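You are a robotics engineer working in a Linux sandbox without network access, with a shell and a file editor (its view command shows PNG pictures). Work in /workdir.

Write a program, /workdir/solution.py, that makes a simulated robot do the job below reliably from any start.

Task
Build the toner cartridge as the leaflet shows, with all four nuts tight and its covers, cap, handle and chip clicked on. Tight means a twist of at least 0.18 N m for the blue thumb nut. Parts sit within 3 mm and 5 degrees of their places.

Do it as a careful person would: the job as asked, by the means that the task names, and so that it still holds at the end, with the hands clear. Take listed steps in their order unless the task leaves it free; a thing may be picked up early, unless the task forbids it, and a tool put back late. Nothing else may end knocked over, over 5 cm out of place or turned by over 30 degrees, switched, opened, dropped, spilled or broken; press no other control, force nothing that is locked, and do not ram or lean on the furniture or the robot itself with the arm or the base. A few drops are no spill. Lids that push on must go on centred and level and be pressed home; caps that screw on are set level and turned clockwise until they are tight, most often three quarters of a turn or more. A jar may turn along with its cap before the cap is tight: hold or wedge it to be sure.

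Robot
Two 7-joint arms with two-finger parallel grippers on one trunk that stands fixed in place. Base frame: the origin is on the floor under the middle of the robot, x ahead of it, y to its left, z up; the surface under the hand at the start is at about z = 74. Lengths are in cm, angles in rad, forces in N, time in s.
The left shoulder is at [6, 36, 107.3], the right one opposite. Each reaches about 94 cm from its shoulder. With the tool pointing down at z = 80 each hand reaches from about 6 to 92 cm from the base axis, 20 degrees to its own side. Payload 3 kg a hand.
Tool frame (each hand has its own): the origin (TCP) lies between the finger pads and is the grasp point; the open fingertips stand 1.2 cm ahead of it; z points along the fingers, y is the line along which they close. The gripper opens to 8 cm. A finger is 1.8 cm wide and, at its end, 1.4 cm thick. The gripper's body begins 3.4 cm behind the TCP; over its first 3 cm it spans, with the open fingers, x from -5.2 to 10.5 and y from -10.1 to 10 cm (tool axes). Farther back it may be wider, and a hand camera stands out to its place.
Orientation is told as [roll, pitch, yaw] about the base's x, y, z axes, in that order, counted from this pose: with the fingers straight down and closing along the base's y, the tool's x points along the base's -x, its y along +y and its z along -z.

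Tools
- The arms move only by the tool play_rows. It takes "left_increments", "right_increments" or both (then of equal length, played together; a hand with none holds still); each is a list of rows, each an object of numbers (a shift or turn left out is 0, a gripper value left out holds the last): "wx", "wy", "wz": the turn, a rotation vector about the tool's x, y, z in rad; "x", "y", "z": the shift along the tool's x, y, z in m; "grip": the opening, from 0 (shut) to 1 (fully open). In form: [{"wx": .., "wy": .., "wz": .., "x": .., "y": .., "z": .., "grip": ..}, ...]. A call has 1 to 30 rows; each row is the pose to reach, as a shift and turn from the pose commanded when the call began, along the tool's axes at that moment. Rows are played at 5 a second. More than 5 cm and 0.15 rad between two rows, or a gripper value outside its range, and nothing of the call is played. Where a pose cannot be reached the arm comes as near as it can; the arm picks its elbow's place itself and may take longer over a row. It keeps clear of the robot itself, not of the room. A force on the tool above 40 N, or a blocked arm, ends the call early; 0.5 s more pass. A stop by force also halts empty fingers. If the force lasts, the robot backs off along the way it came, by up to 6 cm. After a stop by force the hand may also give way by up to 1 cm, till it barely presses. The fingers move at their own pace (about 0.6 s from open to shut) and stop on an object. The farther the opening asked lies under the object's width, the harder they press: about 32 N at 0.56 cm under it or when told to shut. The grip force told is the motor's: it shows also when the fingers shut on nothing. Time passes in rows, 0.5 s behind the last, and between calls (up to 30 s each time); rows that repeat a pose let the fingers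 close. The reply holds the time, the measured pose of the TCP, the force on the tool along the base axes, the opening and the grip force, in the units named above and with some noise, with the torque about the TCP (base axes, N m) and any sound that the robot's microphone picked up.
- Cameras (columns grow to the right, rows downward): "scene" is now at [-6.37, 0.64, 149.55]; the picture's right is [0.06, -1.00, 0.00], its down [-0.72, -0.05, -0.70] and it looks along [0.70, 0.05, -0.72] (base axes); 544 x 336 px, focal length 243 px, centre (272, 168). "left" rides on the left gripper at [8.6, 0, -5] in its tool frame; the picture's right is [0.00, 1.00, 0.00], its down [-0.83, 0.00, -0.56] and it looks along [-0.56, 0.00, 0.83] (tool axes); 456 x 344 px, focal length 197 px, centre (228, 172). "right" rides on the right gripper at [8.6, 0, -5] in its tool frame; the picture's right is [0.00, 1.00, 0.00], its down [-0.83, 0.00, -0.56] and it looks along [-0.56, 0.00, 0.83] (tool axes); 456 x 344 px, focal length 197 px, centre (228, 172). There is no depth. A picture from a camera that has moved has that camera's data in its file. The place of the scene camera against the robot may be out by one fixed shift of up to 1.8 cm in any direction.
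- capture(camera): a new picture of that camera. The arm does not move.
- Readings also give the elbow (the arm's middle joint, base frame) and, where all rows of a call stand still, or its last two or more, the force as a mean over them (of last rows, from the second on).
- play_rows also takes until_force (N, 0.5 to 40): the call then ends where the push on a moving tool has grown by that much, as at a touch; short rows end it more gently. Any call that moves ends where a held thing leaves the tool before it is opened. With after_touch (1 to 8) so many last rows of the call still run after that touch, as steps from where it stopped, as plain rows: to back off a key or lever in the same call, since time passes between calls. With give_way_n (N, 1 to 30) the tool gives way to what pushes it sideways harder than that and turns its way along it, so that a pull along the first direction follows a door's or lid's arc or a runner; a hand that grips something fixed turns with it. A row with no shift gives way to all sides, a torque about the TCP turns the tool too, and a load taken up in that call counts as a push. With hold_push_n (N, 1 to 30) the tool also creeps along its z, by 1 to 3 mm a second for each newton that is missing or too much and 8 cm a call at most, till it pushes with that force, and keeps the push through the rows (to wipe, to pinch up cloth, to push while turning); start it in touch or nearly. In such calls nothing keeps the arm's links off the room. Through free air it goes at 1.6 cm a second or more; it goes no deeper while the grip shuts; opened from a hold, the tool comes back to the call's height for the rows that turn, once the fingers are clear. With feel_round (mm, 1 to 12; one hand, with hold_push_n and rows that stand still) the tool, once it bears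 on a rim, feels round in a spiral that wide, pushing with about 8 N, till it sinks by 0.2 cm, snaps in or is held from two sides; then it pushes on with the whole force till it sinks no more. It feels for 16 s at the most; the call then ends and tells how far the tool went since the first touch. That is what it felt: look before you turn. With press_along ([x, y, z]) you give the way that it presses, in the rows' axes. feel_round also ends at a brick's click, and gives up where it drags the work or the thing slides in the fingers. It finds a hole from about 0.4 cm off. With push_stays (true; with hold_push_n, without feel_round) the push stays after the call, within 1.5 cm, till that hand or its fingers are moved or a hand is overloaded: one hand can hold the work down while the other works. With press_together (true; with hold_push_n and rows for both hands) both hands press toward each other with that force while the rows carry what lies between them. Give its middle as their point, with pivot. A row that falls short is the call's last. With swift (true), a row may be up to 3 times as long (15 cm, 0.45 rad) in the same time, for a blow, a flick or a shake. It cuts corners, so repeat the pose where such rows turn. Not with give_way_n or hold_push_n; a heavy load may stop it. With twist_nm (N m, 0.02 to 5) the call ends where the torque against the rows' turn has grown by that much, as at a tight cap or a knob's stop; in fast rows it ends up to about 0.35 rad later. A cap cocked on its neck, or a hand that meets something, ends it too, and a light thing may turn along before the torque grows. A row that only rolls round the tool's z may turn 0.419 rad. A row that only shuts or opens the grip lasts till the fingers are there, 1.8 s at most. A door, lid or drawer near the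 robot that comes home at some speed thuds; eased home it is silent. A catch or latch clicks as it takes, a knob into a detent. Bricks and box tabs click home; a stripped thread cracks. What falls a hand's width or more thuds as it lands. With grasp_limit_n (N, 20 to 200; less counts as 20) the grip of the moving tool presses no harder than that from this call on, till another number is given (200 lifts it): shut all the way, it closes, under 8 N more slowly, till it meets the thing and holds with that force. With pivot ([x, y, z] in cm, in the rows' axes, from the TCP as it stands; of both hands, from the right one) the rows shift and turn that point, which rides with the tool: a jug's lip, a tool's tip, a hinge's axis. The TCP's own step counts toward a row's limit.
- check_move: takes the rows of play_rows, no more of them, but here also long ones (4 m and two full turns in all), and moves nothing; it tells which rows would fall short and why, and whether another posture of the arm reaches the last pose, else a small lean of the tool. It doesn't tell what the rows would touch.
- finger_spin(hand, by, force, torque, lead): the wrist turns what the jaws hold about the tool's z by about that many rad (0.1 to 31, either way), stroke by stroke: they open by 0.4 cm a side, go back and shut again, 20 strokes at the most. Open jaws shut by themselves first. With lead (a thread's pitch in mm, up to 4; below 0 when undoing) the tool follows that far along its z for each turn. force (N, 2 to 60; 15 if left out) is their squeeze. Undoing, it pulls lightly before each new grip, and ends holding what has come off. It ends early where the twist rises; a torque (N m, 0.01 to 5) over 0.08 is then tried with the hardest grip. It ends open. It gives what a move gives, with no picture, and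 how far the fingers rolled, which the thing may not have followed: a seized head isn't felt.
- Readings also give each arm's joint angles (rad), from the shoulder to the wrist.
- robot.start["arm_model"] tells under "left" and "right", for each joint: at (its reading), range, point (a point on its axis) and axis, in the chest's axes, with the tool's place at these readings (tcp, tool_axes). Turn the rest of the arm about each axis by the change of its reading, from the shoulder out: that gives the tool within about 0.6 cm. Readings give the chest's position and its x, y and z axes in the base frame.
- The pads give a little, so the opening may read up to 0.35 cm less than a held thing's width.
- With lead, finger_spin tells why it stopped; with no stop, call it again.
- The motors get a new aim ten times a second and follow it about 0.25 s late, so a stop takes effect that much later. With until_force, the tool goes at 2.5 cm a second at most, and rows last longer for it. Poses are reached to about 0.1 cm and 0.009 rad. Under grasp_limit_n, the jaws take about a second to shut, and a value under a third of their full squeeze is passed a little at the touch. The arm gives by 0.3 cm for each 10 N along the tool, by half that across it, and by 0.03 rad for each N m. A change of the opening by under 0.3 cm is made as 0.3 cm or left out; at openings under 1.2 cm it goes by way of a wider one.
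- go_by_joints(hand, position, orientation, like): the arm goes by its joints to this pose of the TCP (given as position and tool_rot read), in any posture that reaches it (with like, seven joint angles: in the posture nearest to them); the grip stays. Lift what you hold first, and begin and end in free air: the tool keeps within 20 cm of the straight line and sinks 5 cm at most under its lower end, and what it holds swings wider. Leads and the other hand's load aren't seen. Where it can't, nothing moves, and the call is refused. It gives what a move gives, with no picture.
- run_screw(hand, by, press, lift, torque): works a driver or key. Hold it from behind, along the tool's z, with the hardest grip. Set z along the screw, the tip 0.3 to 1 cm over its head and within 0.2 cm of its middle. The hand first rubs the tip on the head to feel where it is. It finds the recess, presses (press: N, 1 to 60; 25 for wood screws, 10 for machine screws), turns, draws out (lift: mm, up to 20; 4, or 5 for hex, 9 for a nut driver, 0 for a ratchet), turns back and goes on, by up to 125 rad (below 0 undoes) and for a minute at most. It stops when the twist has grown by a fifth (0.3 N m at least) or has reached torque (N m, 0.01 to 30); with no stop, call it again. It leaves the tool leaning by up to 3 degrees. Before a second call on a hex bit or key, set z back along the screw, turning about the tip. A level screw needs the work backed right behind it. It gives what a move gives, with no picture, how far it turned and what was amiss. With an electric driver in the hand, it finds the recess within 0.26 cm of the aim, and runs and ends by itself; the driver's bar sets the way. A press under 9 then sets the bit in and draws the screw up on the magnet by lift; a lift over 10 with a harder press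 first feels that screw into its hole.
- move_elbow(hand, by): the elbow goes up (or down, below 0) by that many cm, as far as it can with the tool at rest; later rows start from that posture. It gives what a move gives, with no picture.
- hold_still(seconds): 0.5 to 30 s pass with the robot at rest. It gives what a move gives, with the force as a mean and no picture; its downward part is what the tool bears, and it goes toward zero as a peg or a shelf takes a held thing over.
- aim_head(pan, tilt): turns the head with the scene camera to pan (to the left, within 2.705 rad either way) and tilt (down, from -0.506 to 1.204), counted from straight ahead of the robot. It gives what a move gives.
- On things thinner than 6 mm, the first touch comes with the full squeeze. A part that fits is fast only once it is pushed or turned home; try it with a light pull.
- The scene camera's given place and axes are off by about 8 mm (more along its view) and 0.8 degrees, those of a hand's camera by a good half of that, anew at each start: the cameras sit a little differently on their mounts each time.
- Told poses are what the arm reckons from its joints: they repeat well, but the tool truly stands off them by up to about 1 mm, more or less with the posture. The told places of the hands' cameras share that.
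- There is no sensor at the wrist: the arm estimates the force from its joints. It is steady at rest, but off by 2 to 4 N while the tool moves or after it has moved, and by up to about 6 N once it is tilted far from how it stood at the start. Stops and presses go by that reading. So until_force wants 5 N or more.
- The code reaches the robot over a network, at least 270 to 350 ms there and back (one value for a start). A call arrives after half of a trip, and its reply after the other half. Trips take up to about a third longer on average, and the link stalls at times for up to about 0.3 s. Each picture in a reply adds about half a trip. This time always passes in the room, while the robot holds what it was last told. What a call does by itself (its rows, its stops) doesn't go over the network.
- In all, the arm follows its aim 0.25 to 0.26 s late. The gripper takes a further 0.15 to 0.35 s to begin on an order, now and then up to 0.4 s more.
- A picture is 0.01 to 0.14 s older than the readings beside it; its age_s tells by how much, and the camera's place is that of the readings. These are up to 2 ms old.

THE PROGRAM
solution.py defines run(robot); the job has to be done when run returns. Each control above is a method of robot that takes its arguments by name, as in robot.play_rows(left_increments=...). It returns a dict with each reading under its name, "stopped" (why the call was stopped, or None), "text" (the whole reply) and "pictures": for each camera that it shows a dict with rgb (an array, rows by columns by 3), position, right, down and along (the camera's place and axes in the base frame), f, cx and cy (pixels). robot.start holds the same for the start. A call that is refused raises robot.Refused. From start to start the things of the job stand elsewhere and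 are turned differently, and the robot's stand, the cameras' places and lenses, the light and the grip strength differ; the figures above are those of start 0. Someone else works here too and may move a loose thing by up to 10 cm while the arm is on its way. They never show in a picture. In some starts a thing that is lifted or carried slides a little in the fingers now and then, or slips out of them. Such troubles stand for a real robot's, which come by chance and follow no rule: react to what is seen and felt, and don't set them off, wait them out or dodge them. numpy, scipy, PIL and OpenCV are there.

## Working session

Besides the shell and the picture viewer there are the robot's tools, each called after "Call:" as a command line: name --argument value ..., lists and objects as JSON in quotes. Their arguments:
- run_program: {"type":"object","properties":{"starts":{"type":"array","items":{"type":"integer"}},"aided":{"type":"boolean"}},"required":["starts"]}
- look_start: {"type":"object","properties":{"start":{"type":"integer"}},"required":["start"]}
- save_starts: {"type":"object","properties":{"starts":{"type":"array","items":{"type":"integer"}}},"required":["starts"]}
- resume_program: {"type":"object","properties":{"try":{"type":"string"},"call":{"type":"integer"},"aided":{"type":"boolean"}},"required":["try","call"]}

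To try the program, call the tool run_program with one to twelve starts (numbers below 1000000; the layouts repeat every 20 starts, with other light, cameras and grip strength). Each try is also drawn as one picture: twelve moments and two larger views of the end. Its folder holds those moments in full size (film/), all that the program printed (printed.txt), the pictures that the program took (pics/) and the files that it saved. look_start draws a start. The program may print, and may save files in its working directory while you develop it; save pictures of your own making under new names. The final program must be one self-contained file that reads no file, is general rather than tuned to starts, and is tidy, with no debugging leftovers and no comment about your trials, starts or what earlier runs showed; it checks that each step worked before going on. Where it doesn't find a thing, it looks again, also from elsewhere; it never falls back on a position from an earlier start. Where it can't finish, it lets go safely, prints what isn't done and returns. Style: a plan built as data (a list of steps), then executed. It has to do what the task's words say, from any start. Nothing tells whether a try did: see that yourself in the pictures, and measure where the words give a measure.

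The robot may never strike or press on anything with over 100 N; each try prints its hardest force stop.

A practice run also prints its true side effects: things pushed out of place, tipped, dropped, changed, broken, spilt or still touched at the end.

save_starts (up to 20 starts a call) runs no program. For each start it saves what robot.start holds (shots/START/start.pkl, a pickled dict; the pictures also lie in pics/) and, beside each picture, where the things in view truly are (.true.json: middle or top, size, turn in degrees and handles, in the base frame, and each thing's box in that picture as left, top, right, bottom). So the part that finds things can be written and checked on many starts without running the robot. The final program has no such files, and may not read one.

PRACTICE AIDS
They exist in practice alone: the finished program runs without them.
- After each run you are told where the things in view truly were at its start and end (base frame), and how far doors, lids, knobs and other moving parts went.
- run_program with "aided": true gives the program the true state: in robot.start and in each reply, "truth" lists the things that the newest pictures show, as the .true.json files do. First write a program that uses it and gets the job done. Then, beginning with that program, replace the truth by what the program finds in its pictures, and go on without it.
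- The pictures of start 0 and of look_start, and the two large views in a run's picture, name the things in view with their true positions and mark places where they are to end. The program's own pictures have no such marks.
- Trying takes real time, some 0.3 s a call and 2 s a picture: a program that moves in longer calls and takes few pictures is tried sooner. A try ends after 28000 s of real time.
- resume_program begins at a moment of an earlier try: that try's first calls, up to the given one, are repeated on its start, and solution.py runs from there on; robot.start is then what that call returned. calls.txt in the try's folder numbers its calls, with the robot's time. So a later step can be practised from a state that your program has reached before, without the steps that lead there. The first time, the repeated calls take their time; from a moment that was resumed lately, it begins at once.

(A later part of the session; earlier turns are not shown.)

View /workdir/v/a.png

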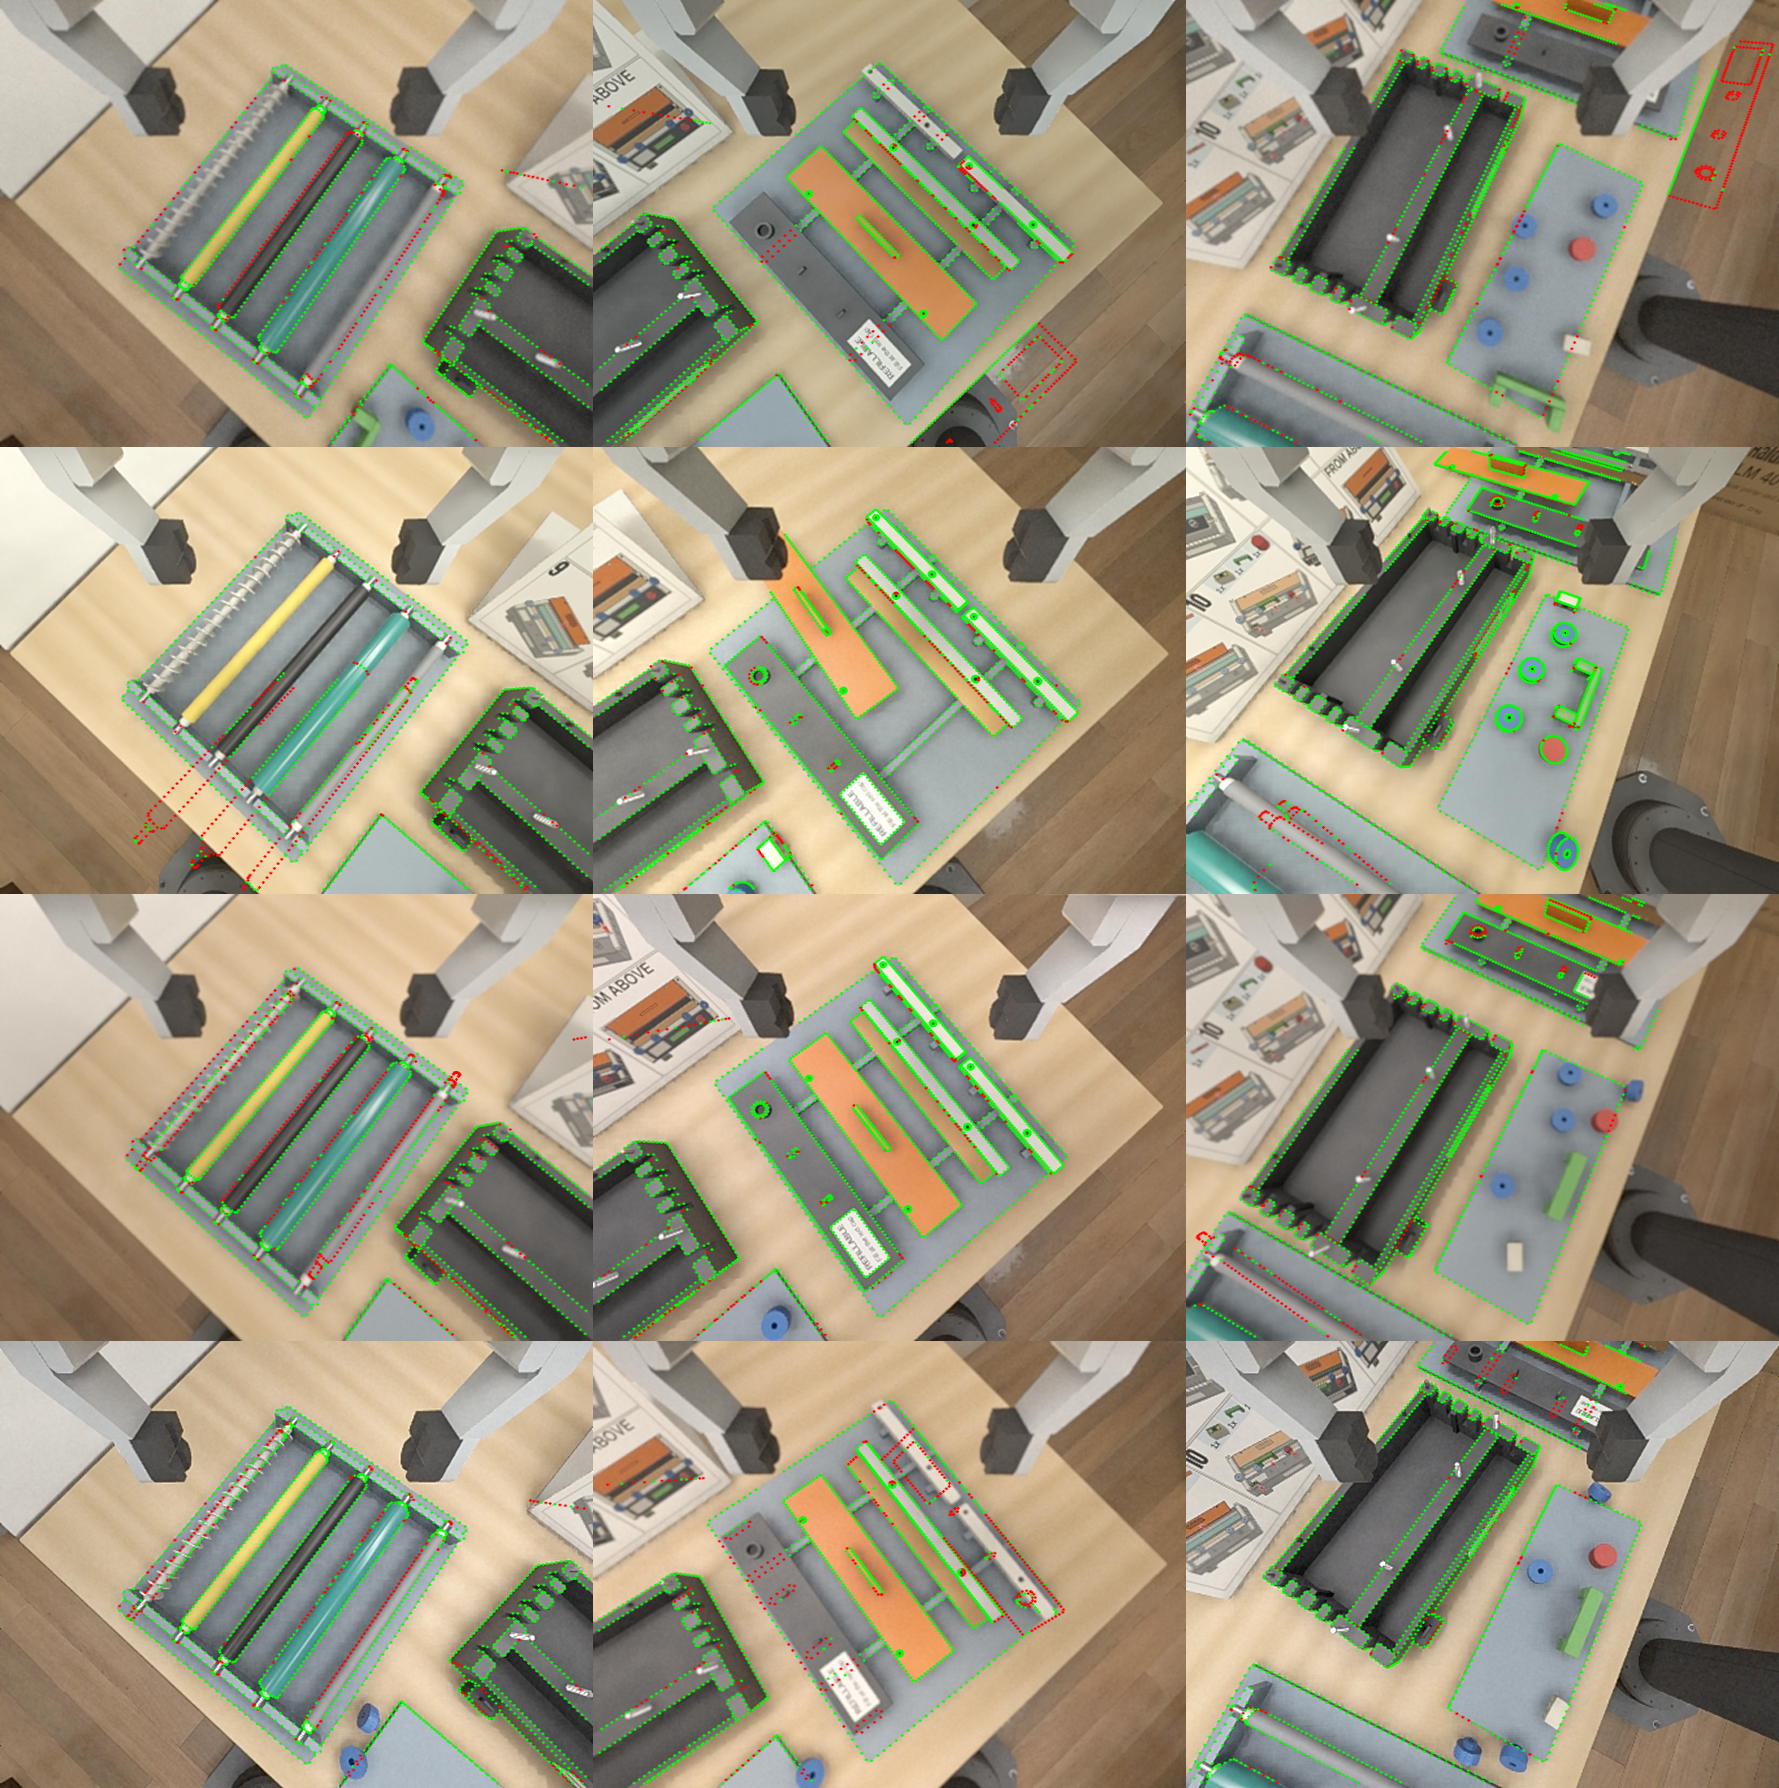

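```bash
cd /workdir && ls && cat build.py && wc -l src/* && cat src/00* src/10_geometry.py
```

```text
ba.py
build.py
cal203.pkl
dev.py
dims1.py
dims2.py
dims3.py
dims4.py
dims5.py
dims6.py
g.py
lib0.py
m.py
old
pal.py
pics
runs
shots
solution.py
src
start0
t1.py
t2.py
v
views1.py
x1.py
x2.py
x3.py
x4.py
x5.py
x6.py
xlib.py
import sys,glob,os
src=''.join(open(f).read() for f in sorted(glob.glob('/workdir/src/[0-9]*.py')))
for t in sys.argv[1:]: src+='\n\n'+open(t).read()
open('/workdir/solution.py','w').write(src);compile(src,'solution.py','exec');print(len(src.splitlines()),'lines')
  278 src/10_geometry.py
  123 src/20_shapes.py
  240 src/30_fit.py
  125 src/40_kinds.py
  107 src/50_arms.py
   58 src/60_world.py
  931 total
"""Builds the toner cartridge of the leaflet with two arms.

Every thing is known by its shape and colours and is found in the pictures of the hand cameras.
PLAN, at the end, lists the steps. Lengths are in cm, angles in rad; a pose is a 4 x 4 matrix.
"""
import itertools
import math
from dataclasses import dataclass, field

import cv2
import numpy as np
from scipy import ndimage
from scipy.spatial.transform import Rotation

# ---------------------------------------------------------------- poses

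X, Y, Z = np.eye(3)
HALF = math.pi / 2
RANDOM = np.random.default_rng(0)


def unit(v):
    return v / np.maximum(np.linalg.norm(v, axis=-1, keepdims=True), 1e-9)


def wrap(angle):
    return (angle + math.pi) % (2 * math.pi) - math.pi


def pose(at=(0, 0, 0), turn=np.eye(3)):
    """One pose, or many if given many places or turns."""
    at, turn = np.asarray(at, float), np.asarray(turn, float)
    out = np.tile(np.eye(4), np.broadcast_shapes(at.shape[:-1], turn.shape[:-2]) + (1, 1))
    out[..., :3, 3], out[..., :3, :3] = at, turn
    return out


def shift(x=0.0, y=0.0, z=0.0):
    return pose((x, y, z))


def spin(vector):
    return pose(turn=Rotation.from_rotvec(vector).as_matrix())


def flat(x, y, z, yaw=0.0):
    return shift(x, y, z) @ spin(Z * yaw)


def inverse(frame):
    return np.linalg.inv(frame)


def apply(frame, points):
    return np.asarray(points, float) @ frame[:3, :3].T + frame[:3, 3]


def twist(frame):
    """Shift and rotation vector of a pose."""
    return np.r_[frame[:3, 3], Rotation.from_matrix(frame[:3, :3]).as_rotvec()]


def untwist(six):
    return pose(six[..., :3]) @ spin(six[..., 3:])


def heading(frame):
    return math.atan2(frame[1, 0], frame[0, 0])


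def slant(frame):
    """Angle between a pose's z and the vertical."""
    return np.arccos(np.clip(frame[..., 2, 2], -1, 1))


def apart(a, b):
    """Distance and angle between two poses."""
    error = twist(inverse(a) @ b)
    return np.linalg.norm(error[:3]), np.linalg.norm(error[3:])


def spaced(low, high, step):
    count = max(1, int(round((high - low) / step)))
    return low + (np.arange(count) + 0.5) * (high - low) / count


def grid(*axes):
    return np.stack(np.meshgrid(*axes, indexing="ij"), -1).reshape(-1, len(axes))


def some(count, total):
    """So many indices, spread evenly over a total."""
    return np.linspace(0, total - 1, count).round().astype(int)


# ---------------------------------------------------------------- shapes

# Each paint: two tints (log red / green, log blue / green) between which it lies, how far it
# strays from them, and the range of its log brightness.
PALETTE = {
    "slate": ((-0.07, 0.045), (-0.05, 0.025), 0.025, 3.9, 5.3),
    "black": ((0.01, -0.01), (0.13, -0.17), 0.032, 0.0, 4.5),
    "grey": ((0.0, 0.0), (0.02, -0.02), 0.02, 4.15, 5.0),
    "white": ((0.025, -0.04), (0.055, -0.11), 0.028, 4.6, 6.0),
    "cream": ((0.05, -0.11), (0.085, -0.17), 0.025, 4.3, 5.6),
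    "brown": ((0.25, -0.38), (0.36, -0.56), 0.04, 4.0, 5.1),
    "yellow": ((0.1, -0.45), (0.16, -0.95), 0.05, 4.0, 5.5),
    "teal": ((-0.3, -0.04), (-0.9, -0.08), 0.05, 3.5, 5.2),
    "orange": ((0.45, -0.42), (0.66, -0.95), 0.06, 3.8, 5.4),
    "blue": ((-0.22, 0.25), (-0.5, 0.5), 0.05, 3.4, 5.3),
    "red": ((0.55, -0.08), (1.1, -0.18), 0.08, 3.3, 5.2),
    "green": ((-0.25, -0.38), (-0.46, -0.72), 0.06, 3.5, 5.3),
}
PAINTS = list(PALETTE)
DIRECTIONS = np.array([(math.sqrt(1 - z * z) * math.cos(2.4 * i), math.sqrt(1 - z * z) * math.sin(2.4 * i), z)
                       for i, z in enumerate(spaced(-1, 1, 2 / 64))])


class Shape:
    """A thing made of boxes and rods along its axes.

    lines holds the edges that show in pictures (point, direction); skin holds points of its
    surface (point, index of the paint there).
    """

    def __init__(self, paint="black", step=0.5):
        self.paint, self.step = paint, step
        self.boxes, self.rods = np.zeros((0, 2, 3)), []
        self.lines, self.skin = np.zeros((0, 6)), np.zeros((0, 4))
        self.sketches = {}

    def line(self, a, b):
        way = unit(np.subtract(b, a, dtype=float))
        points = a + np.outer(spaced(0, math.dist(a, b), self.step), way)
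        self.lines = np.r_[self.lines, np.c_[points, np.tile(way, (len(points), 1))]]
        return self

    def loop(self, xs, ys, zs):
        """The edges of a rectangle: one of the three is a number, the others are ranges."""
        corners = grid(*[np.atleast_1d(v) for v in (xs, ys, zs)])
        for a, b in ((0, 1), (1, 3), (3, 2), (2, 0)):
            self.line(corners[a], corners[b])
        return self

    def circle(self, centre, axis, radius):
        along, u, v = np.roll(np.eye(3), -axis, 0)
        angles = spaced(0, 2 * math.pi, min(self.step / radius, 0.5))[:, None]
        out = u * np.cos(angles) + v * np.sin(angles)
        return np.c_[centre + radius * out, np.cross(along, out)]

    def ring(self, centre, axis, radius):
        self.lines = np.r_[self.lines, self.circle(centre, axis, radius)]
        return self

    def coat(self, points, paint):
        self.skin = np.r_[self.skin, np.c_[points, np.full(len(points), PAINTS.index(paint or self.paint))]]

    def label(self, xs, ys, zs, paint):
        """A rectangle of another paint on one of the faces."""
        low, high = np.array([(np.min(v), np.max(v)) for v in (xs, ys, zs)]).T
        under = ((self.skin[:, :3] > low - 0.05) & (self.skin[:, :3] < high + 0.05)).all(1)
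        self.skin[under, 3] = PAINTS.index(paint)
        return self.loop(xs, ys, zs)

    def box(self, xs, ys, zs, edges="all", paint=None):
        spans = xs, ys, zs = sorted(xs), sorted(ys), sorted(zs)
        self.boxes = np.r_[self.boxes, np.array(spans, float).T[None]]
        for face in range(3):
            self.coat(grid(*[span if i == face else spaced(*span, self.step) for i, span in enumerate(spans)]), paint)
        if edges:
            self.loop(xs, ys, zs[1])
        if edges == "all":
            self.loop(xs, ys, zs[0])
            for x, y in itertools.product(xs, ys):
                self.line((x, y, zs[0]), (x, y, zs[1]))
        return self

    def rod(self, centre, axis, span, radius, rims=(0, 1), outlined=True, paint=None):
        centre, along = np.array(centre, float), np.eye(3)[axis]
        self.rods.append((centre, axis, sorted(span), radius, outlined))
        hoops = [(station, radius) for station in spaced(*sorted(span), self.step)]
        for station, size in hoops + list(itertools.product(span, spaced(0, radius, self.step))):
            self.coat(self.circle(centre + along * station, axis, size)[:, :3], paint)
        for end in rims:
            self.ring(centre + along * span[end], axis, radius)
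        return self

    def add(self, other, frame):
        """Joins another shape to this one; the frame turns it by quarter turns about z only."""
        turn = frame[:3, :3].round()
        self.boxes = np.r_[self.boxes, np.sort(apply(frame, other.boxes), axis=1)]
        for centre, axis, span, radius, outlined in other.rods:
            along = turn[:, axis]
            self.rods.append((apply(frame, centre), int(np.abs(along).argmax()),
                              sorted(np.multiply(span, along.sum())), radius, outlined))
        self.lines = np.r_[self.lines, np.c_[apply(frame, other.lines[:, :3]), other.lines[:, 3:] @ turn.T]]
        self.skin = np.r_[self.skin, np.c_[apply(frame, other.skin[:, :3]), other.skin[:, 3]]]
        self.sketches = {}
        return self

    def edges(self, eye):
        """Edge points and their directions, with the outlines of the rods as seen from eye."""
        lines = [self.lines]
        for centre, axis, span, radius, outlined in self.rods:
            along = np.eye(3)[axis]
            out = (eye - centre) * (1 - along)
            near = min(radius / max(np.linalg.norm(out), 1e-6), 1.0)
            stations = centre + np.outer(spaced(*span, self.step), along)
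            for side in (-1, 1) if outlined else ():
                rim = near * unit(out) + side * math.sqrt(1 - near ** 2) * np.cross(along, unit(out))
                lines.append(np.c_[stations + radius * rim, np.tile(along, (len(stations), 1))])
        return np.hsplit(np.concatenate(lines), 2)

    def hides(self, eye, points, grow=-0.03):
        """Which of the points lie behind this shape as seen from eye."""
        rays = points - eye
        rays = np.where(np.abs(rays) < 1e-9, 1e-9, rays)
        a = (self.boxes[:, 0] - grow - eye).T[..., None] / rays.T[:, None]
        b = (self.boxes[:, 1] + grow - eye).T[..., None] / rays.T[:, None]
        enter, leave = np.minimum(a, b).max(0), np.maximum(a, b).min(0)
        hidden = ((enter < leave) & (enter < 1) & (leave > 0)).any(0)
        for centre, axis, span, radius, _ in self.rods:
            across = 1 - np.eye(3)[axis]
            start, way = (eye - centre) * across, rays * across
            square = (way ** 2).sum(1) + 1e-12
            middle = -(way @ start) / square
            half = np.sqrt(np.maximum(middle ** 2 - (start @ start - (radius + grow) ** 2) / square, 0))
            ends = (centre[axis] + np.array([[span[0] - grow], [span[1] + grow]]) - eye[axis]) / rays[:, axis]
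            enter, leave = np.maximum(middle - half, ends.min(0)), np.minimum(middle + half, ends.max(0))
            hidden |= (enter < leave) & (enter < 1) & (leave > 0)
        return hidden

    def distance(self, points):
        """How far each point is from this shape; below zero inside it."""
        middles, halves = self.boxes.mean(1), (self.boxes[:, 1] - self.boxes[:, 0]) / 2
        gaps = [np.abs(points.T[:, None] - middles.T[..., None]) - halves.T[..., None]]
        for centre, axis, span, radius, _ in self.rods:
            offset = np.roll((points - centre).T, -axis, 0)
            axial = np.abs(offset[0] - (span[0] + span[1]) / 2) - (span[1] - span[0]) / 2
            gaps.append(np.array([np.hypot(offset[1], offset[2]) - radius, axial, np.minimum(axial, 0)])[:, None])
        gaps = np.concatenate(gaps, 1)
        return (np.sqrt((np.maximum(gaps, 0) ** 2).sum(0)) + np.minimum(gaps.max(0), 0)).min(0)

    @property
    def middle(self):
        return (self.skin[:, :3].min(0) + self.skin[:, :3].max(0)) / 2

    @property
    def radius(self):
        return float(np.linalg.norm(np.ptp(self.skin[:, :3], axis=0))) / 2

    def sketch(self, direction, count=64):
        """The shape as seen from one of DIRECTIONS.

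        Gives points on its skin with their paints, points on its edges with their directions, and
        points just outside its outline.
        """
        if direction not in self.sketches:
            view = DIRECTIONS[direction]
            eye = self.middle + 60 * view
            skin = self.skin[RANDOM.permutation(len(self.skin))[:12 * count]]
            skin = skin[~self.hides(eye, skin[:, :3])]
            around = 0.4 * self.step * unit(np.cross(view, DIRECTIONS[some(6, 64)] + 0.01))
            inner = np.all([self.hides(eye, eye + 2 * (skin[:, :3] + off - eye), 0) for off in around], axis=0)
            skin = skin[inner] if inner.sum() > 8 else skin
            points, ways = self.edges(eye)
            shown = ~self.hides(eye, points) & (np.abs(ways @ view) < 0.95)
            points, ways = points[shown], ways[shown]
            rarity = (np.abs(ways @ ways[some(40, len(ways))].T) > 0.9).sum(1).clip(2) ** -0.6
            drawn = np.searchsorted(np.cumsum(rarity), spaced(0, rarity.sum(), rarity.sum() / (3 * count)))
            points, ways = points[drawn], ways[drawn]
            across = unit(np.cross(ways, view)) * min(1.2 * self.step, 0.6)
            halo = np.r_[points + across, points - across]
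            halo = halo[~self.hides(eye, eye + 2 * (halo - eye), 0.5 * min(self.step, 0.5))]
            edges = some(count, len(points))
            self.sketches[direction] = np.c_[skin[some(count, len(skin))], points[edges], ways[edges],
                                             halo[some(count, len(halo))]].astype(np.float32)
        return self.sketches[direction]cat: 'src/00*': No such file or directory
```

```bash
cd /workdir && cat src/20_shapes.py src/30_fit.py
```

```text
# ---------------------------------------------------------------- the things

TABLE, PLATE, RAIL = 74.0, 0.58, 1.5
WALL, END_WALL = 3.6, 3.8
STUD_X, PIN_X, HOPPER_X = -2.34, 7.05, -5.27
SLOTS = {"auger": (-5.245, 1.6), "supply": (-0.437, 1.67), "developer": (1.463, 2.06),
         "drum": (3.815, 1.9), "charge": (5.765, 2.46)}


def housing_shape():
    """x points to the rear, y to the left; the origin is under the middle of the box."""
    shape = Shape().box((-7.84, 7.84), (-14, 14), (0.06, 0.3), edges=None).loop((-7.84, 7.84), (-14, 14), 0.06)
    for xs in ((-7.84, -7.27), (-3.23, -1.49), (6.88, 7.84)):
        shape.box(xs, (-12.6, 12.6), (0, WALL - 0.03), edges="top")
    cuts = [-7.84] + [x + side for x, _ in SLOTS.values() for side in (-0.345, 0.345)] + [7.84]
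    for side in (-1, 1):
        ys = (side * 12.6, side * 14)
        for front, rear in zip(cuts[::2], cuts[1::2]):
            shape.box((front, rear), ys, (0, END_WALL - 0.2), edges=None)
            shape.box((front + 0.185 * (front > -7), rear - 0.185 * (rear < 7)), ys, (3.5, END_WALL), edges="top")
        for x in cuts:
            shape.line((x, ys[1], 0 if abs(x) > 7 else 2.4), (x, ys[1], END_WALL - 0.2))
        for x, bottom in SLOTS.values():
            shape.box((x - 0.345, x + 0.345), ys, (0, bottom), edges=None)
        shape.box((2.3, 2.9), (side * 12.15, side * 12.6), (0, WALL), edges=None)
        for x, y, top, radius in ((STUD_X, 6.2, 5.45, 0.3), (STUD_X, 13.3, 5.9, 0.3),
                                  (PIN_X, 13.3, 4.65, 0.25), (7.3, 9, 4.0, 0.25)):
            shape.rod((x, side * y, 0), 2, (WALL, top), radius, (), False, "white" if top > 5 else None)
    shape.box((-9.43, -7.84), (7.85, 11.2), (0.06, 1.53)).box((-8.9, -8.56), (8.84, 10.22), (1.53, 2.3), edges=None)
    return shape.label(-7.84, (-8.8, 0.3), (0.75, 3.1), "white")


def roller_shape(paint, radius, core=None):
    """A roller along x; an auger has a core, and flights out to the radius."""
    shape = Shape(paint).rod((0, 0, 0), 0, (-11.78, 11.78), core or radius, () if core else (0, 1))
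    for side in (-1, 1):
        shape.rod((0, 0, 0), 0, (side * 11.78, side * 12.5), 0.5, rims=(1,), paint="white")
        shape.rod((0, 0, 0), 0, (side * 12.5, side * 13.88), 0.3, rims=(1,), paint="white")
    return shape


def bar_shape():
    shape = Shape("white", 0.3).box((-7.55, 7.55), (-0.7, 0.7), (0, 0.79))
    for z in (0, 0.79):
        shape.ring((-2.65, 0, z), 2, 0.335).ring((6.74, 0, z), 2, 0.29)
    return shape


def lid_shape():
    shape = Shape("black", 0.4).box((-12.42, 12.42), (-2.57, 2.27), (0.4, 0.8), edges="top")
    shape.box((-12, 12), (-1.9, 1.9), (0, 0.4), edges=None).label((-11.42, -5.4), (-1.6, 1.43), 0.82, "white")
    for side in (-1, 1):
        shape.box((side * 2.8, side * 3.2), (-0.5, 0.5), (0.8, 1.6))
    return shape.rod((8.8, 0, 0), 2, (0.8, 1.63), 0.9, rims=(1,)).ring((8.8, 0, 1.63), 2, 0.63)


def metering_shape():
    shape = Shape("white", 0.4).box((-12.28, 12.28), (-0.7, 0.7), (0, 0.58))
    shape.box((-11.8, 11.8), (0.7, 2.71), (0, 0.16), edges="top", paint="brown")
    return shape.ring((-6.2, 0, 0.58), 2, 0.335).ring((6.2, 0, 0.58), 2, 0.335)


def guard_shape():
    shape = Shape("orange", 0.4).box((-12.2, 12.2), (-2.64, 2.64), (0, 0.26), edges="top")
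    shape.box((-2.97, 2.97), (-0.3, 0.2), (0.26, 1.95))
    return shape.ring((-9, 2.09, 0.26), 2, 0.29).ring((9, 2.09, 0.26), 2, 0.29)


def nut_shape():
    shape = Shape("blue", 0.2).rod((0, 0, 0), 2, (0.5, 1.5), 1.3).rod((0, 0, 0), 2, (0, 0.5), 0.7, rims=(0,))
    return shape.ring((0, 0, 1.5), 2, 0.31).ring((0, 0, 0), 2, 0.31)


def cap_shape():
    return Shape("red", 0.2).rod((0, 0, 0), 2, (0, 1.42), 1.29).ring((0, 0, 0), 2, 0.95)


def chip_shape():
    return Shape("cream", 0.2).box((-1.29, 1.29), (-0.56, 0.56), (0, 1.48))


def handle_shape():
    shape = Shape("green", 0.3).box((-3.55, 3.55), (-0.74, 0.74), (2.05, 2.75))
    for side in (-1, 1):
        shape.box((side * 2.4, side * 3.58), (-0.78, 0.78), (0, 2.05))
    return shape


def mat_shape():
    return Shape("slate", 0.7).box((-5.47, 5.47), (-14, 14), (0.03, PLATE))


def tray_shape():
    shape = Shape("slate", 0.8).box((-15.97, 15.97), (-13.46, 13.46), (0.03, PLATE))
    for x in (-7, 7):
        shape.box((x - 0.38, x + 0.38), (-12.95, 12.95), (PLATE, RAIL), edges="top")
    for x in (-12.5, -3.5, 3.5, 12.5):
        shape.box((x - 0.38, x + 0.38), (-12.35, -9.2), (PLATE, RAIL), edges="top")
    return shape


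def rack_shape():
    shape = Shape("slate", 0.8).box((-15.96, 15.96), (-13.42, 13.42), (0.03, PLATE))
    for x in (-13.2, 13.2):
        shape.box((x - 0.4, x + 0.4), (-12.8, 12.8), (PLATE, 2.9), edges="top")
    return shape


def leaflet_shape():
    return Shape("white", 1.0).box((0, 0.6), (-21, 21), (0, 30), edges=None).loop(0, (-21, 21), (0, 30))


def hand_shape(opening):
    """The fingers of a hand, in its tool frame."""
    shape = Shape("black", 0.45)
    for side in (-1, 1):
        inner = side * opening / 2
        shape.box((-0.9, 0.9), (inner, inner + side * 1.4), (-0.6, 1.22), edges=None)
        shape.box((-1.0, 1.0), (inner + side * 0.8, inner + side * 2.0), (-1.4, -0.6), edges=None)
        shape.box((-1.1, 1.1), (inner + side * 0.8, inner + side * 2.6), (-3.6, -1.4), edges=None)
    return shape


# ---------------------------------------------------------------- fitting shapes to pictures

def tints(rgb):
    """log red / green, log blue / green and log brightness of each pixel."""
    logs = np.log(cv2.GaussianBlur(np.asarray(rgb, np.float32), (0, 0), 0.7) + 8)
    return np.stack([logs[..., 0] - logs[..., 1], logs[..., 2] - logs[..., 1], logs.mean(-1)], -1)


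def colour_cast(rgb):
    """How far a camera's colours are off, judged by the slate-blue plates beside the wooden table."""
    slate, wood = np.array([-0.06, 0.038, 4.77]), np.array([0.18, -0.28])
    values = tints(rgb).reshape(-1, 3)
    values = values[values[:, 2] > 4.2]
    counts = np.histogram2d(values[:, 0], values[:, 1], 160, [(-0.8, 0.8)] * 2)[0]
    casts = grid(*[np.arange(-0.22, 0.225, 0.01)] * 2)
    support = [ndimage.gaussian_filter(counts, blur)[tuple(((casts + tint + 0.8) * 100).astype(int).T)]
               for tint, blur in ((slate[:2], 1.5), (wood, 4))]
    alike = np.linalg.norm(values[:, :2] - slate[:2] - casts[np.argmax(support[0] * support[1])], axis=1) < 0.04
    return np.median(values[alike], axis=0) - slate if alike.any() else np.zeros(3)


class Picture:
    """A picture, the pose of its camera (right, down, along), and the hands that stood in front of it."""

    def __init__(self, data, name, mount=np.eye(4), cast=0.0, hands=()):
        axes = np.stack([data["right"], data["down"], data["along"]], 1)
        self.name, self.cast, self.hands = name, cast, list(hands)
        self.told = pose(data["position"], Rotation.from_matrix(axes).as_matrix())
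        self.camera = self.told @ mount
        self.focal, self.middle = data["f"], np.array([data["cx"], data["cy"]])
        self.rgb = np.asarray(data["rgb"], np.float32)
        self.size = np.array(self.rgb.shape[1::-1])
        self.maps = {}

    @property
    def eye(self):
        return self.camera[:3, 3]

    def project(self, points):
        local = (points - self.eye) @ self.camera[:3, :3]
        return self.middle + self.focal * local[..., :2] / np.maximum(local[..., 2:], 1e-3)

    def rays(self, pixels):
        flat_part = (np.asarray(pixels, float) - self.middle) / self.focal
        return unit(np.concatenate([flat_part, np.ones_like(flat_part[..., :1])], -1) @ self.camera[:3, :3].T)

    def on_level(self, pixels, height):
        rays = self.rays(pixels)
        return self.eye + rays * (height - self.eye[2]) / np.minimum(rays[..., 2:], -1e-3)

    def inside(self, pixels, border=3):
        return ((pixels > border) & (pixels < self.size - border)).all(-1)

    def shows(self, points, others=()):
        """Which points are in the picture and not behind a hand or another body."""
        shown = self.inside(self.project(points))
        for shape, frame in self.hands + list(others):
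            back = inverse(frame)
            shown[shown] = ~shape.hides(apply(back, self.eye), apply(back, points[shown]), 0.08)
        return shown

    def sample(self, pixels, image=None):
        """Values of the picture, or of an image of its size, at these pixels."""
        image = self.rgb if image is None else image
        spots = pixels.reshape(-1, 2).astype(np.float32) - 0.5
        padded = np.resize(spots, (-(-max(len(spots), 1) // 512) * 512, 2)).reshape(-1, 512, 2)
        values = cv2.remap(image, padded, None, cv2.INTER_LINEAR, borderMode=cv2.BORDER_REPLICATE)
        return values.reshape((-1,) + image.shape[2:])[:len(spots)].reshape(pixels.shape[:-1] + image.shape[2:])

    def evidence(self, blur):
        """For each pixel, spread by blur: how like each paint it is, the doubled angle of the edge
        there (two values), and whether it is free of the hands."""
        if not self.maps:
            tint = tints(self.rgb) - np.float32(self.cast)
            maps = []
            for a, b, stray, darkest, lightest in PALETTE.values():
                way, off = np.float32(b) - np.float32(a), tint[..., :2] - np.float32(a)
                off -= np.clip(off @ way / (way @ way), 0, 1)[..., None] * way
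                shade = np.maximum(np.maximum(darkest - tint[..., 2], tint[..., 2] - lightest), 0)
                maps.append(1 / (1 + ((off ** 2).sum(-1) / (1.5 * stray) ** 2 + (shade / 0.15) ** 2) ** 2))
            smooth = cv2.GaussianBlur(np.sqrt(self.rgb + 10), (0, 0), 0.8)
            gx, gy = (cv2.Sobel(smooth, cv2.CV_32F, *order) / 8 for order in ((1, 0), (0, 1)))
            xx, yy, xy = (gx * gx).sum(2), (gy * gy).sum(2), (gx * gy).sum(2)
            maps += [(xx - yy) / (xx + yy + 0.15), 2 * xy / (xx + yy + 0.15)]
            self.maps[0] = np.stack(maps, -1).astype(np.float32)
        if blur not in self.maps:
            free = np.zeros(self.rgb.shape[:2], np.float32)
            free[2:-2, 2:-2] = 1
            for shape, frame in self.hands:
                for box in shape.boxes:
                    corners = apply(frame, grid(*box.T))
                    if ((corners - self.eye) @ self.camera[:3, 2] > 1).all():
                        cv2.fillConvexPoly(free, cv2.convexHull(self.project(corners).astype(np.int32)), 0)
            spread = cv2.GaussianBlur(self.maps[0], (0, 0), blur)
            spread[..., -2:] *= math.hypot(1, blur / 1.5)
            self.maps[blur] = np.dstack([spread, free])
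        return self.maps[blur]

    def rate(self, shape, frames, blur=0.7, skip=1):
        """How well the shape at each of the poses explains the picture, and how much of it is in view."""
        maps = self.evidence(blur).reshape(-1, len(PAINTS) + 3)
        local = (inverse(self.camera) @ frames).astype(np.float32)
        turns, places = local[:, :3, :3].transpose(0, 2, 1), local[:, None, :3, 3]
        eyes = -(turns @ places.transpose(0, 2, 1))[..., 0] - shape.middle
        used, index = np.unique((eyes @ DIRECTIONS.T).argmax(1), return_inverse=True)
        sketch = np.array([shape.sketch(direction)[::skip] for direction in used])[index]

        def spots(points):
            seen = points @ turns + places
            flat_part = seen[..., :2] / np.maximum(seen[..., 2:], 1)
            pixels = np.clip(flat_part * self.focal + np.float32(self.middle), 0, self.size - 1).astype(int)
            return pixels[..., 1] * self.size[0] + pixels[..., 0], flat_part

        (skin, _), (edge, rays), (halo, _) = spots(sketch[..., :3]), spots(sketch[..., 4:7]), spots(sketch[..., 10:])
        ways = sketch[..., 7:10] @ turns
        dx, dy = np.moveaxis(unit(ways[..., :2] - rays * ways[..., 2:]), -1, 0)
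        along_edge = np.maximum(maps[edge, -3] * (dy * dy - dx * dx) - maps[edge, -2] * 2 * dx * dy, -0.2)
        merit = ((maps[skin, sketch[..., 3].astype(int)] - 0.3) * maps[skin, -1]
                 + (0.1 - 0.6 * maps[halo, PAINTS.index(shape.paint)]) * maps[halo, -1]
                 + (along_edge - 0.2) * maps[edge, -1])
        return merit.mean(1), maps[skin, -1].mean(1)

    def edges_of(self, shape, frame, others=()):
        """The edge points of a body that should show, their pixels and the normals there."""
        eye = apply(inverse(frame), self.eye)
        points, tangents = shape.edges(eye)
        keep = self.inside(self.project(apply(frame, points)))
        keep[keep] = ~shape.hides(eye, points[keep])
        keep[keep] = self.shows(apply(frame, points[keep]), others)
        points, tangents = apply(frame, points[keep]), tangents[keep] @ frame[:3, :3].T
        pixels = self.project(points)
        ways = self.project(points + 0.01 * tangents) - pixels
        seen_across = np.linalg.norm(np.cross(unit(points - self.eye), tangents), axis=1) > 0.25
        normals = unit(ways)[:, ::-1] * [1, -1]
        return points[seen_across], pixels[seen_across], normals[seen_across]

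    def nearest_edges(self, pixels, normals, reach):
        """For each pixel, how far along its normal the likeliest edge lies, and its strength."""
        steps = np.arange(-reach - 1.0, reach + 1.01, 0.5)
        spots = pixels[:, None] + normals[:, None] * steps[:, None]
        sideways = (normals[:, ::-1] * [1, -1])[:, None]
        profile = sum(self.sample(spots + sideways * side) for side in (-0.8, 0, 0.8)) / 3
        slope = np.linalg.norm(ndimage.gaussian_filter1d(profile, 1.0, axis=1, order=1), axis=2) * 2
        left, centre, right = slope[:, :-2], slope[:, 1:-1], slope[:, 2:]
        peak = (centre > left) & (centre >= right) & (centre > 0.2 * slope.max(1, keepdims=True))
        merit = peak * np.sqrt(centre) * np.exp(-(steps[1:-1] / reach) ** 2)
        rows, best = np.arange(len(pixels)), merit.argmax(1)
        a, b, c = left[rows, best], centre[rows, best], right[rows, best]
        offset = steps[1:-1][best] + 0.25 * (a - c) / np.minimum(a - 2 * b + c, -1e-6)
        found = merit[rows, best] > 0
        return np.where(found, offset, reach), b * found


@dataclass(eq=False)
class Body:
    """A shape at a pose. play: how far a fit may shift and turn it along its own axes."""
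    shape: Shape
    frame: np.ndarray
    play: tuple = (1e-4,) * 6
    name: str = ""
    match: float = 0.0
    rating: float = 0.0
    count: int = 0
    doubt: np.ndarray = field(default_factory=lambda: np.ones(6))

    @property
    def centre(self):
        return apply(self.frame, self.shape.middle)


def fit(pictures, bodies, others=(), mounts=None, reaches=(5, 3, 2, 1.5, 1.5)):
    """Moves the bodies until their edges lie on those in the pictures.

    mounts names the cameras that may be corrected too, each with its play. Sets each body's match,
    the share of its edge points that lie on an edge, and returns the cameras' corrections.
    """
    mounts = mounts or {}
    slots = {name: 6 * (len(bodies) + i) for i, name in enumerate(mounts)}
    weights = 1 / np.concatenate([body.play for body in bodies] + list(mounts.values())) ** 2
    state = np.zeros(len(weights))
    frames, cameras = [body.frame for body in bodies], [picture.camera for picture in pictures]
    for reach in reaches:
        rows, errors, strengths, owners = [], [], [], []
        for picture, (i, body) in itertools.product(pictures, enumerate(bodies)):
            rest = [(b.shape, b.frame) for b in bodies if b is not body] + list(others)
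            points, pixels, normals = picture.edges_of(body.shape, body.frame, rest)
            error, strength = picture.nearest_edges(pixels, normals, reach)
            local = (points - picture.eye) @ picture.camera[:3, :3]
            pull = np.c_[normals, -(normals * local[:, :2]).sum(1) / local[:, 2]] * picture.focal / local[:, 2:]
            own = pull @ picture.camera[:3, :3].T @ body.frame[:3, :3]
            row = np.zeros((len(points), len(state)))
            row[:, 6 * i:6 * i + 6] = np.c_[own, np.cross(apply(inverse(body.frame), points), own)]
            if picture.name in slots:
                row[:, slots[picture.name]:slots[picture.name] + 6] = -np.c_[pull, np.cross(local, pull)]
            rows.append(row)
            errors.append(error)
            strengths.append(strength)
            owners.append(np.full(len(points), i))
        rows, errors, strengths, owners = map(np.concatenate, (rows, errors, strengths, owners))
        trust = strengths ** 2 / (strengths ** 2 + 8.0 ** 2)
        step = np.zeros(len(state))
        for scale in (0.6, 0.4, 0.3, 0.3):
            weight = trust / (1 + ((errors - rows @ step) / (scale * reach)) ** 2) ** 2
            normal = rows.T @ (rows * weight[:, None]) + np.diag(weights)
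            step = np.linalg.solve(normal, rows.T @ (weight * errors) - weights * state)
        state += step
        for i, body in enumerate(bodies):
            body.frame = frames[i] @ untwist(state[6 * i:6 * i + 6])
        for picture, camera in zip(pictures, cameras):
            if picture.name in slots:
                picture.camera = camera @ untwist(state[slots[picture.name]:][:6])
    on_edge = (strengths > 4) * np.exp(-((errors - rows @ step) / 0.9) ** 2)
    doubt = np.sqrt(np.diag(np.linalg.inv(normal)))
    for i, body in enumerate(bodies):
        body.count = int((owners == i).sum())
        body.match = float(on_edge[owners == i].sum() / max(body.count, 12))
        body.doubt = doubt[6 * i:6 * i + 6]
    return {name: untwist(state[slot:slot + 6]) for name, slot in slots.items()}


def rating(pictures, shape, frames, blur=0.7):
    """The mean rating of poses over the pictures, each counted by how much of the shape it shows."""
    merits, shares = np.array([picture.rate(shape, frames, blur) for picture in pictures]).transpose(1, 0, 2)
    return merits.sum(0) / np.maximum(shares.sum(0).max(), 1)


def improve(pictures, shape, frames, play, rounds=14):
    """Lets each guess wander, by ever smaller steps, to where it rates best; gives the best first."""
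    centre = shift(*shape.middle)
    for i in range(rounds):
        scale, blur = 0.1 ** (i / rounds), (2.5, 1.2, 0.7)[3 * i // rounds]
        steps = RANDOM.normal(size=(len(frames), 32, 6)) * (RANDOM.random((len(frames), 32, 6)) < 0.45)
        steps[:, 0] = 0
        tries = np.repeat(frames, 32, 0) @ centre @ untwist(steps.reshape(-1, 6) * play * scale) @ inverse(centre)
        merits = rating(pictures, shape, tries, blur).reshape(-1, 32)
        order = np.argsort(-merits.max(1))[:max(8, int(0.85 * len(frames)))]
        frames = tries.reshape(-1, 32, 4, 4)[order, merits.argmax(1)[order]]
    return frames
```

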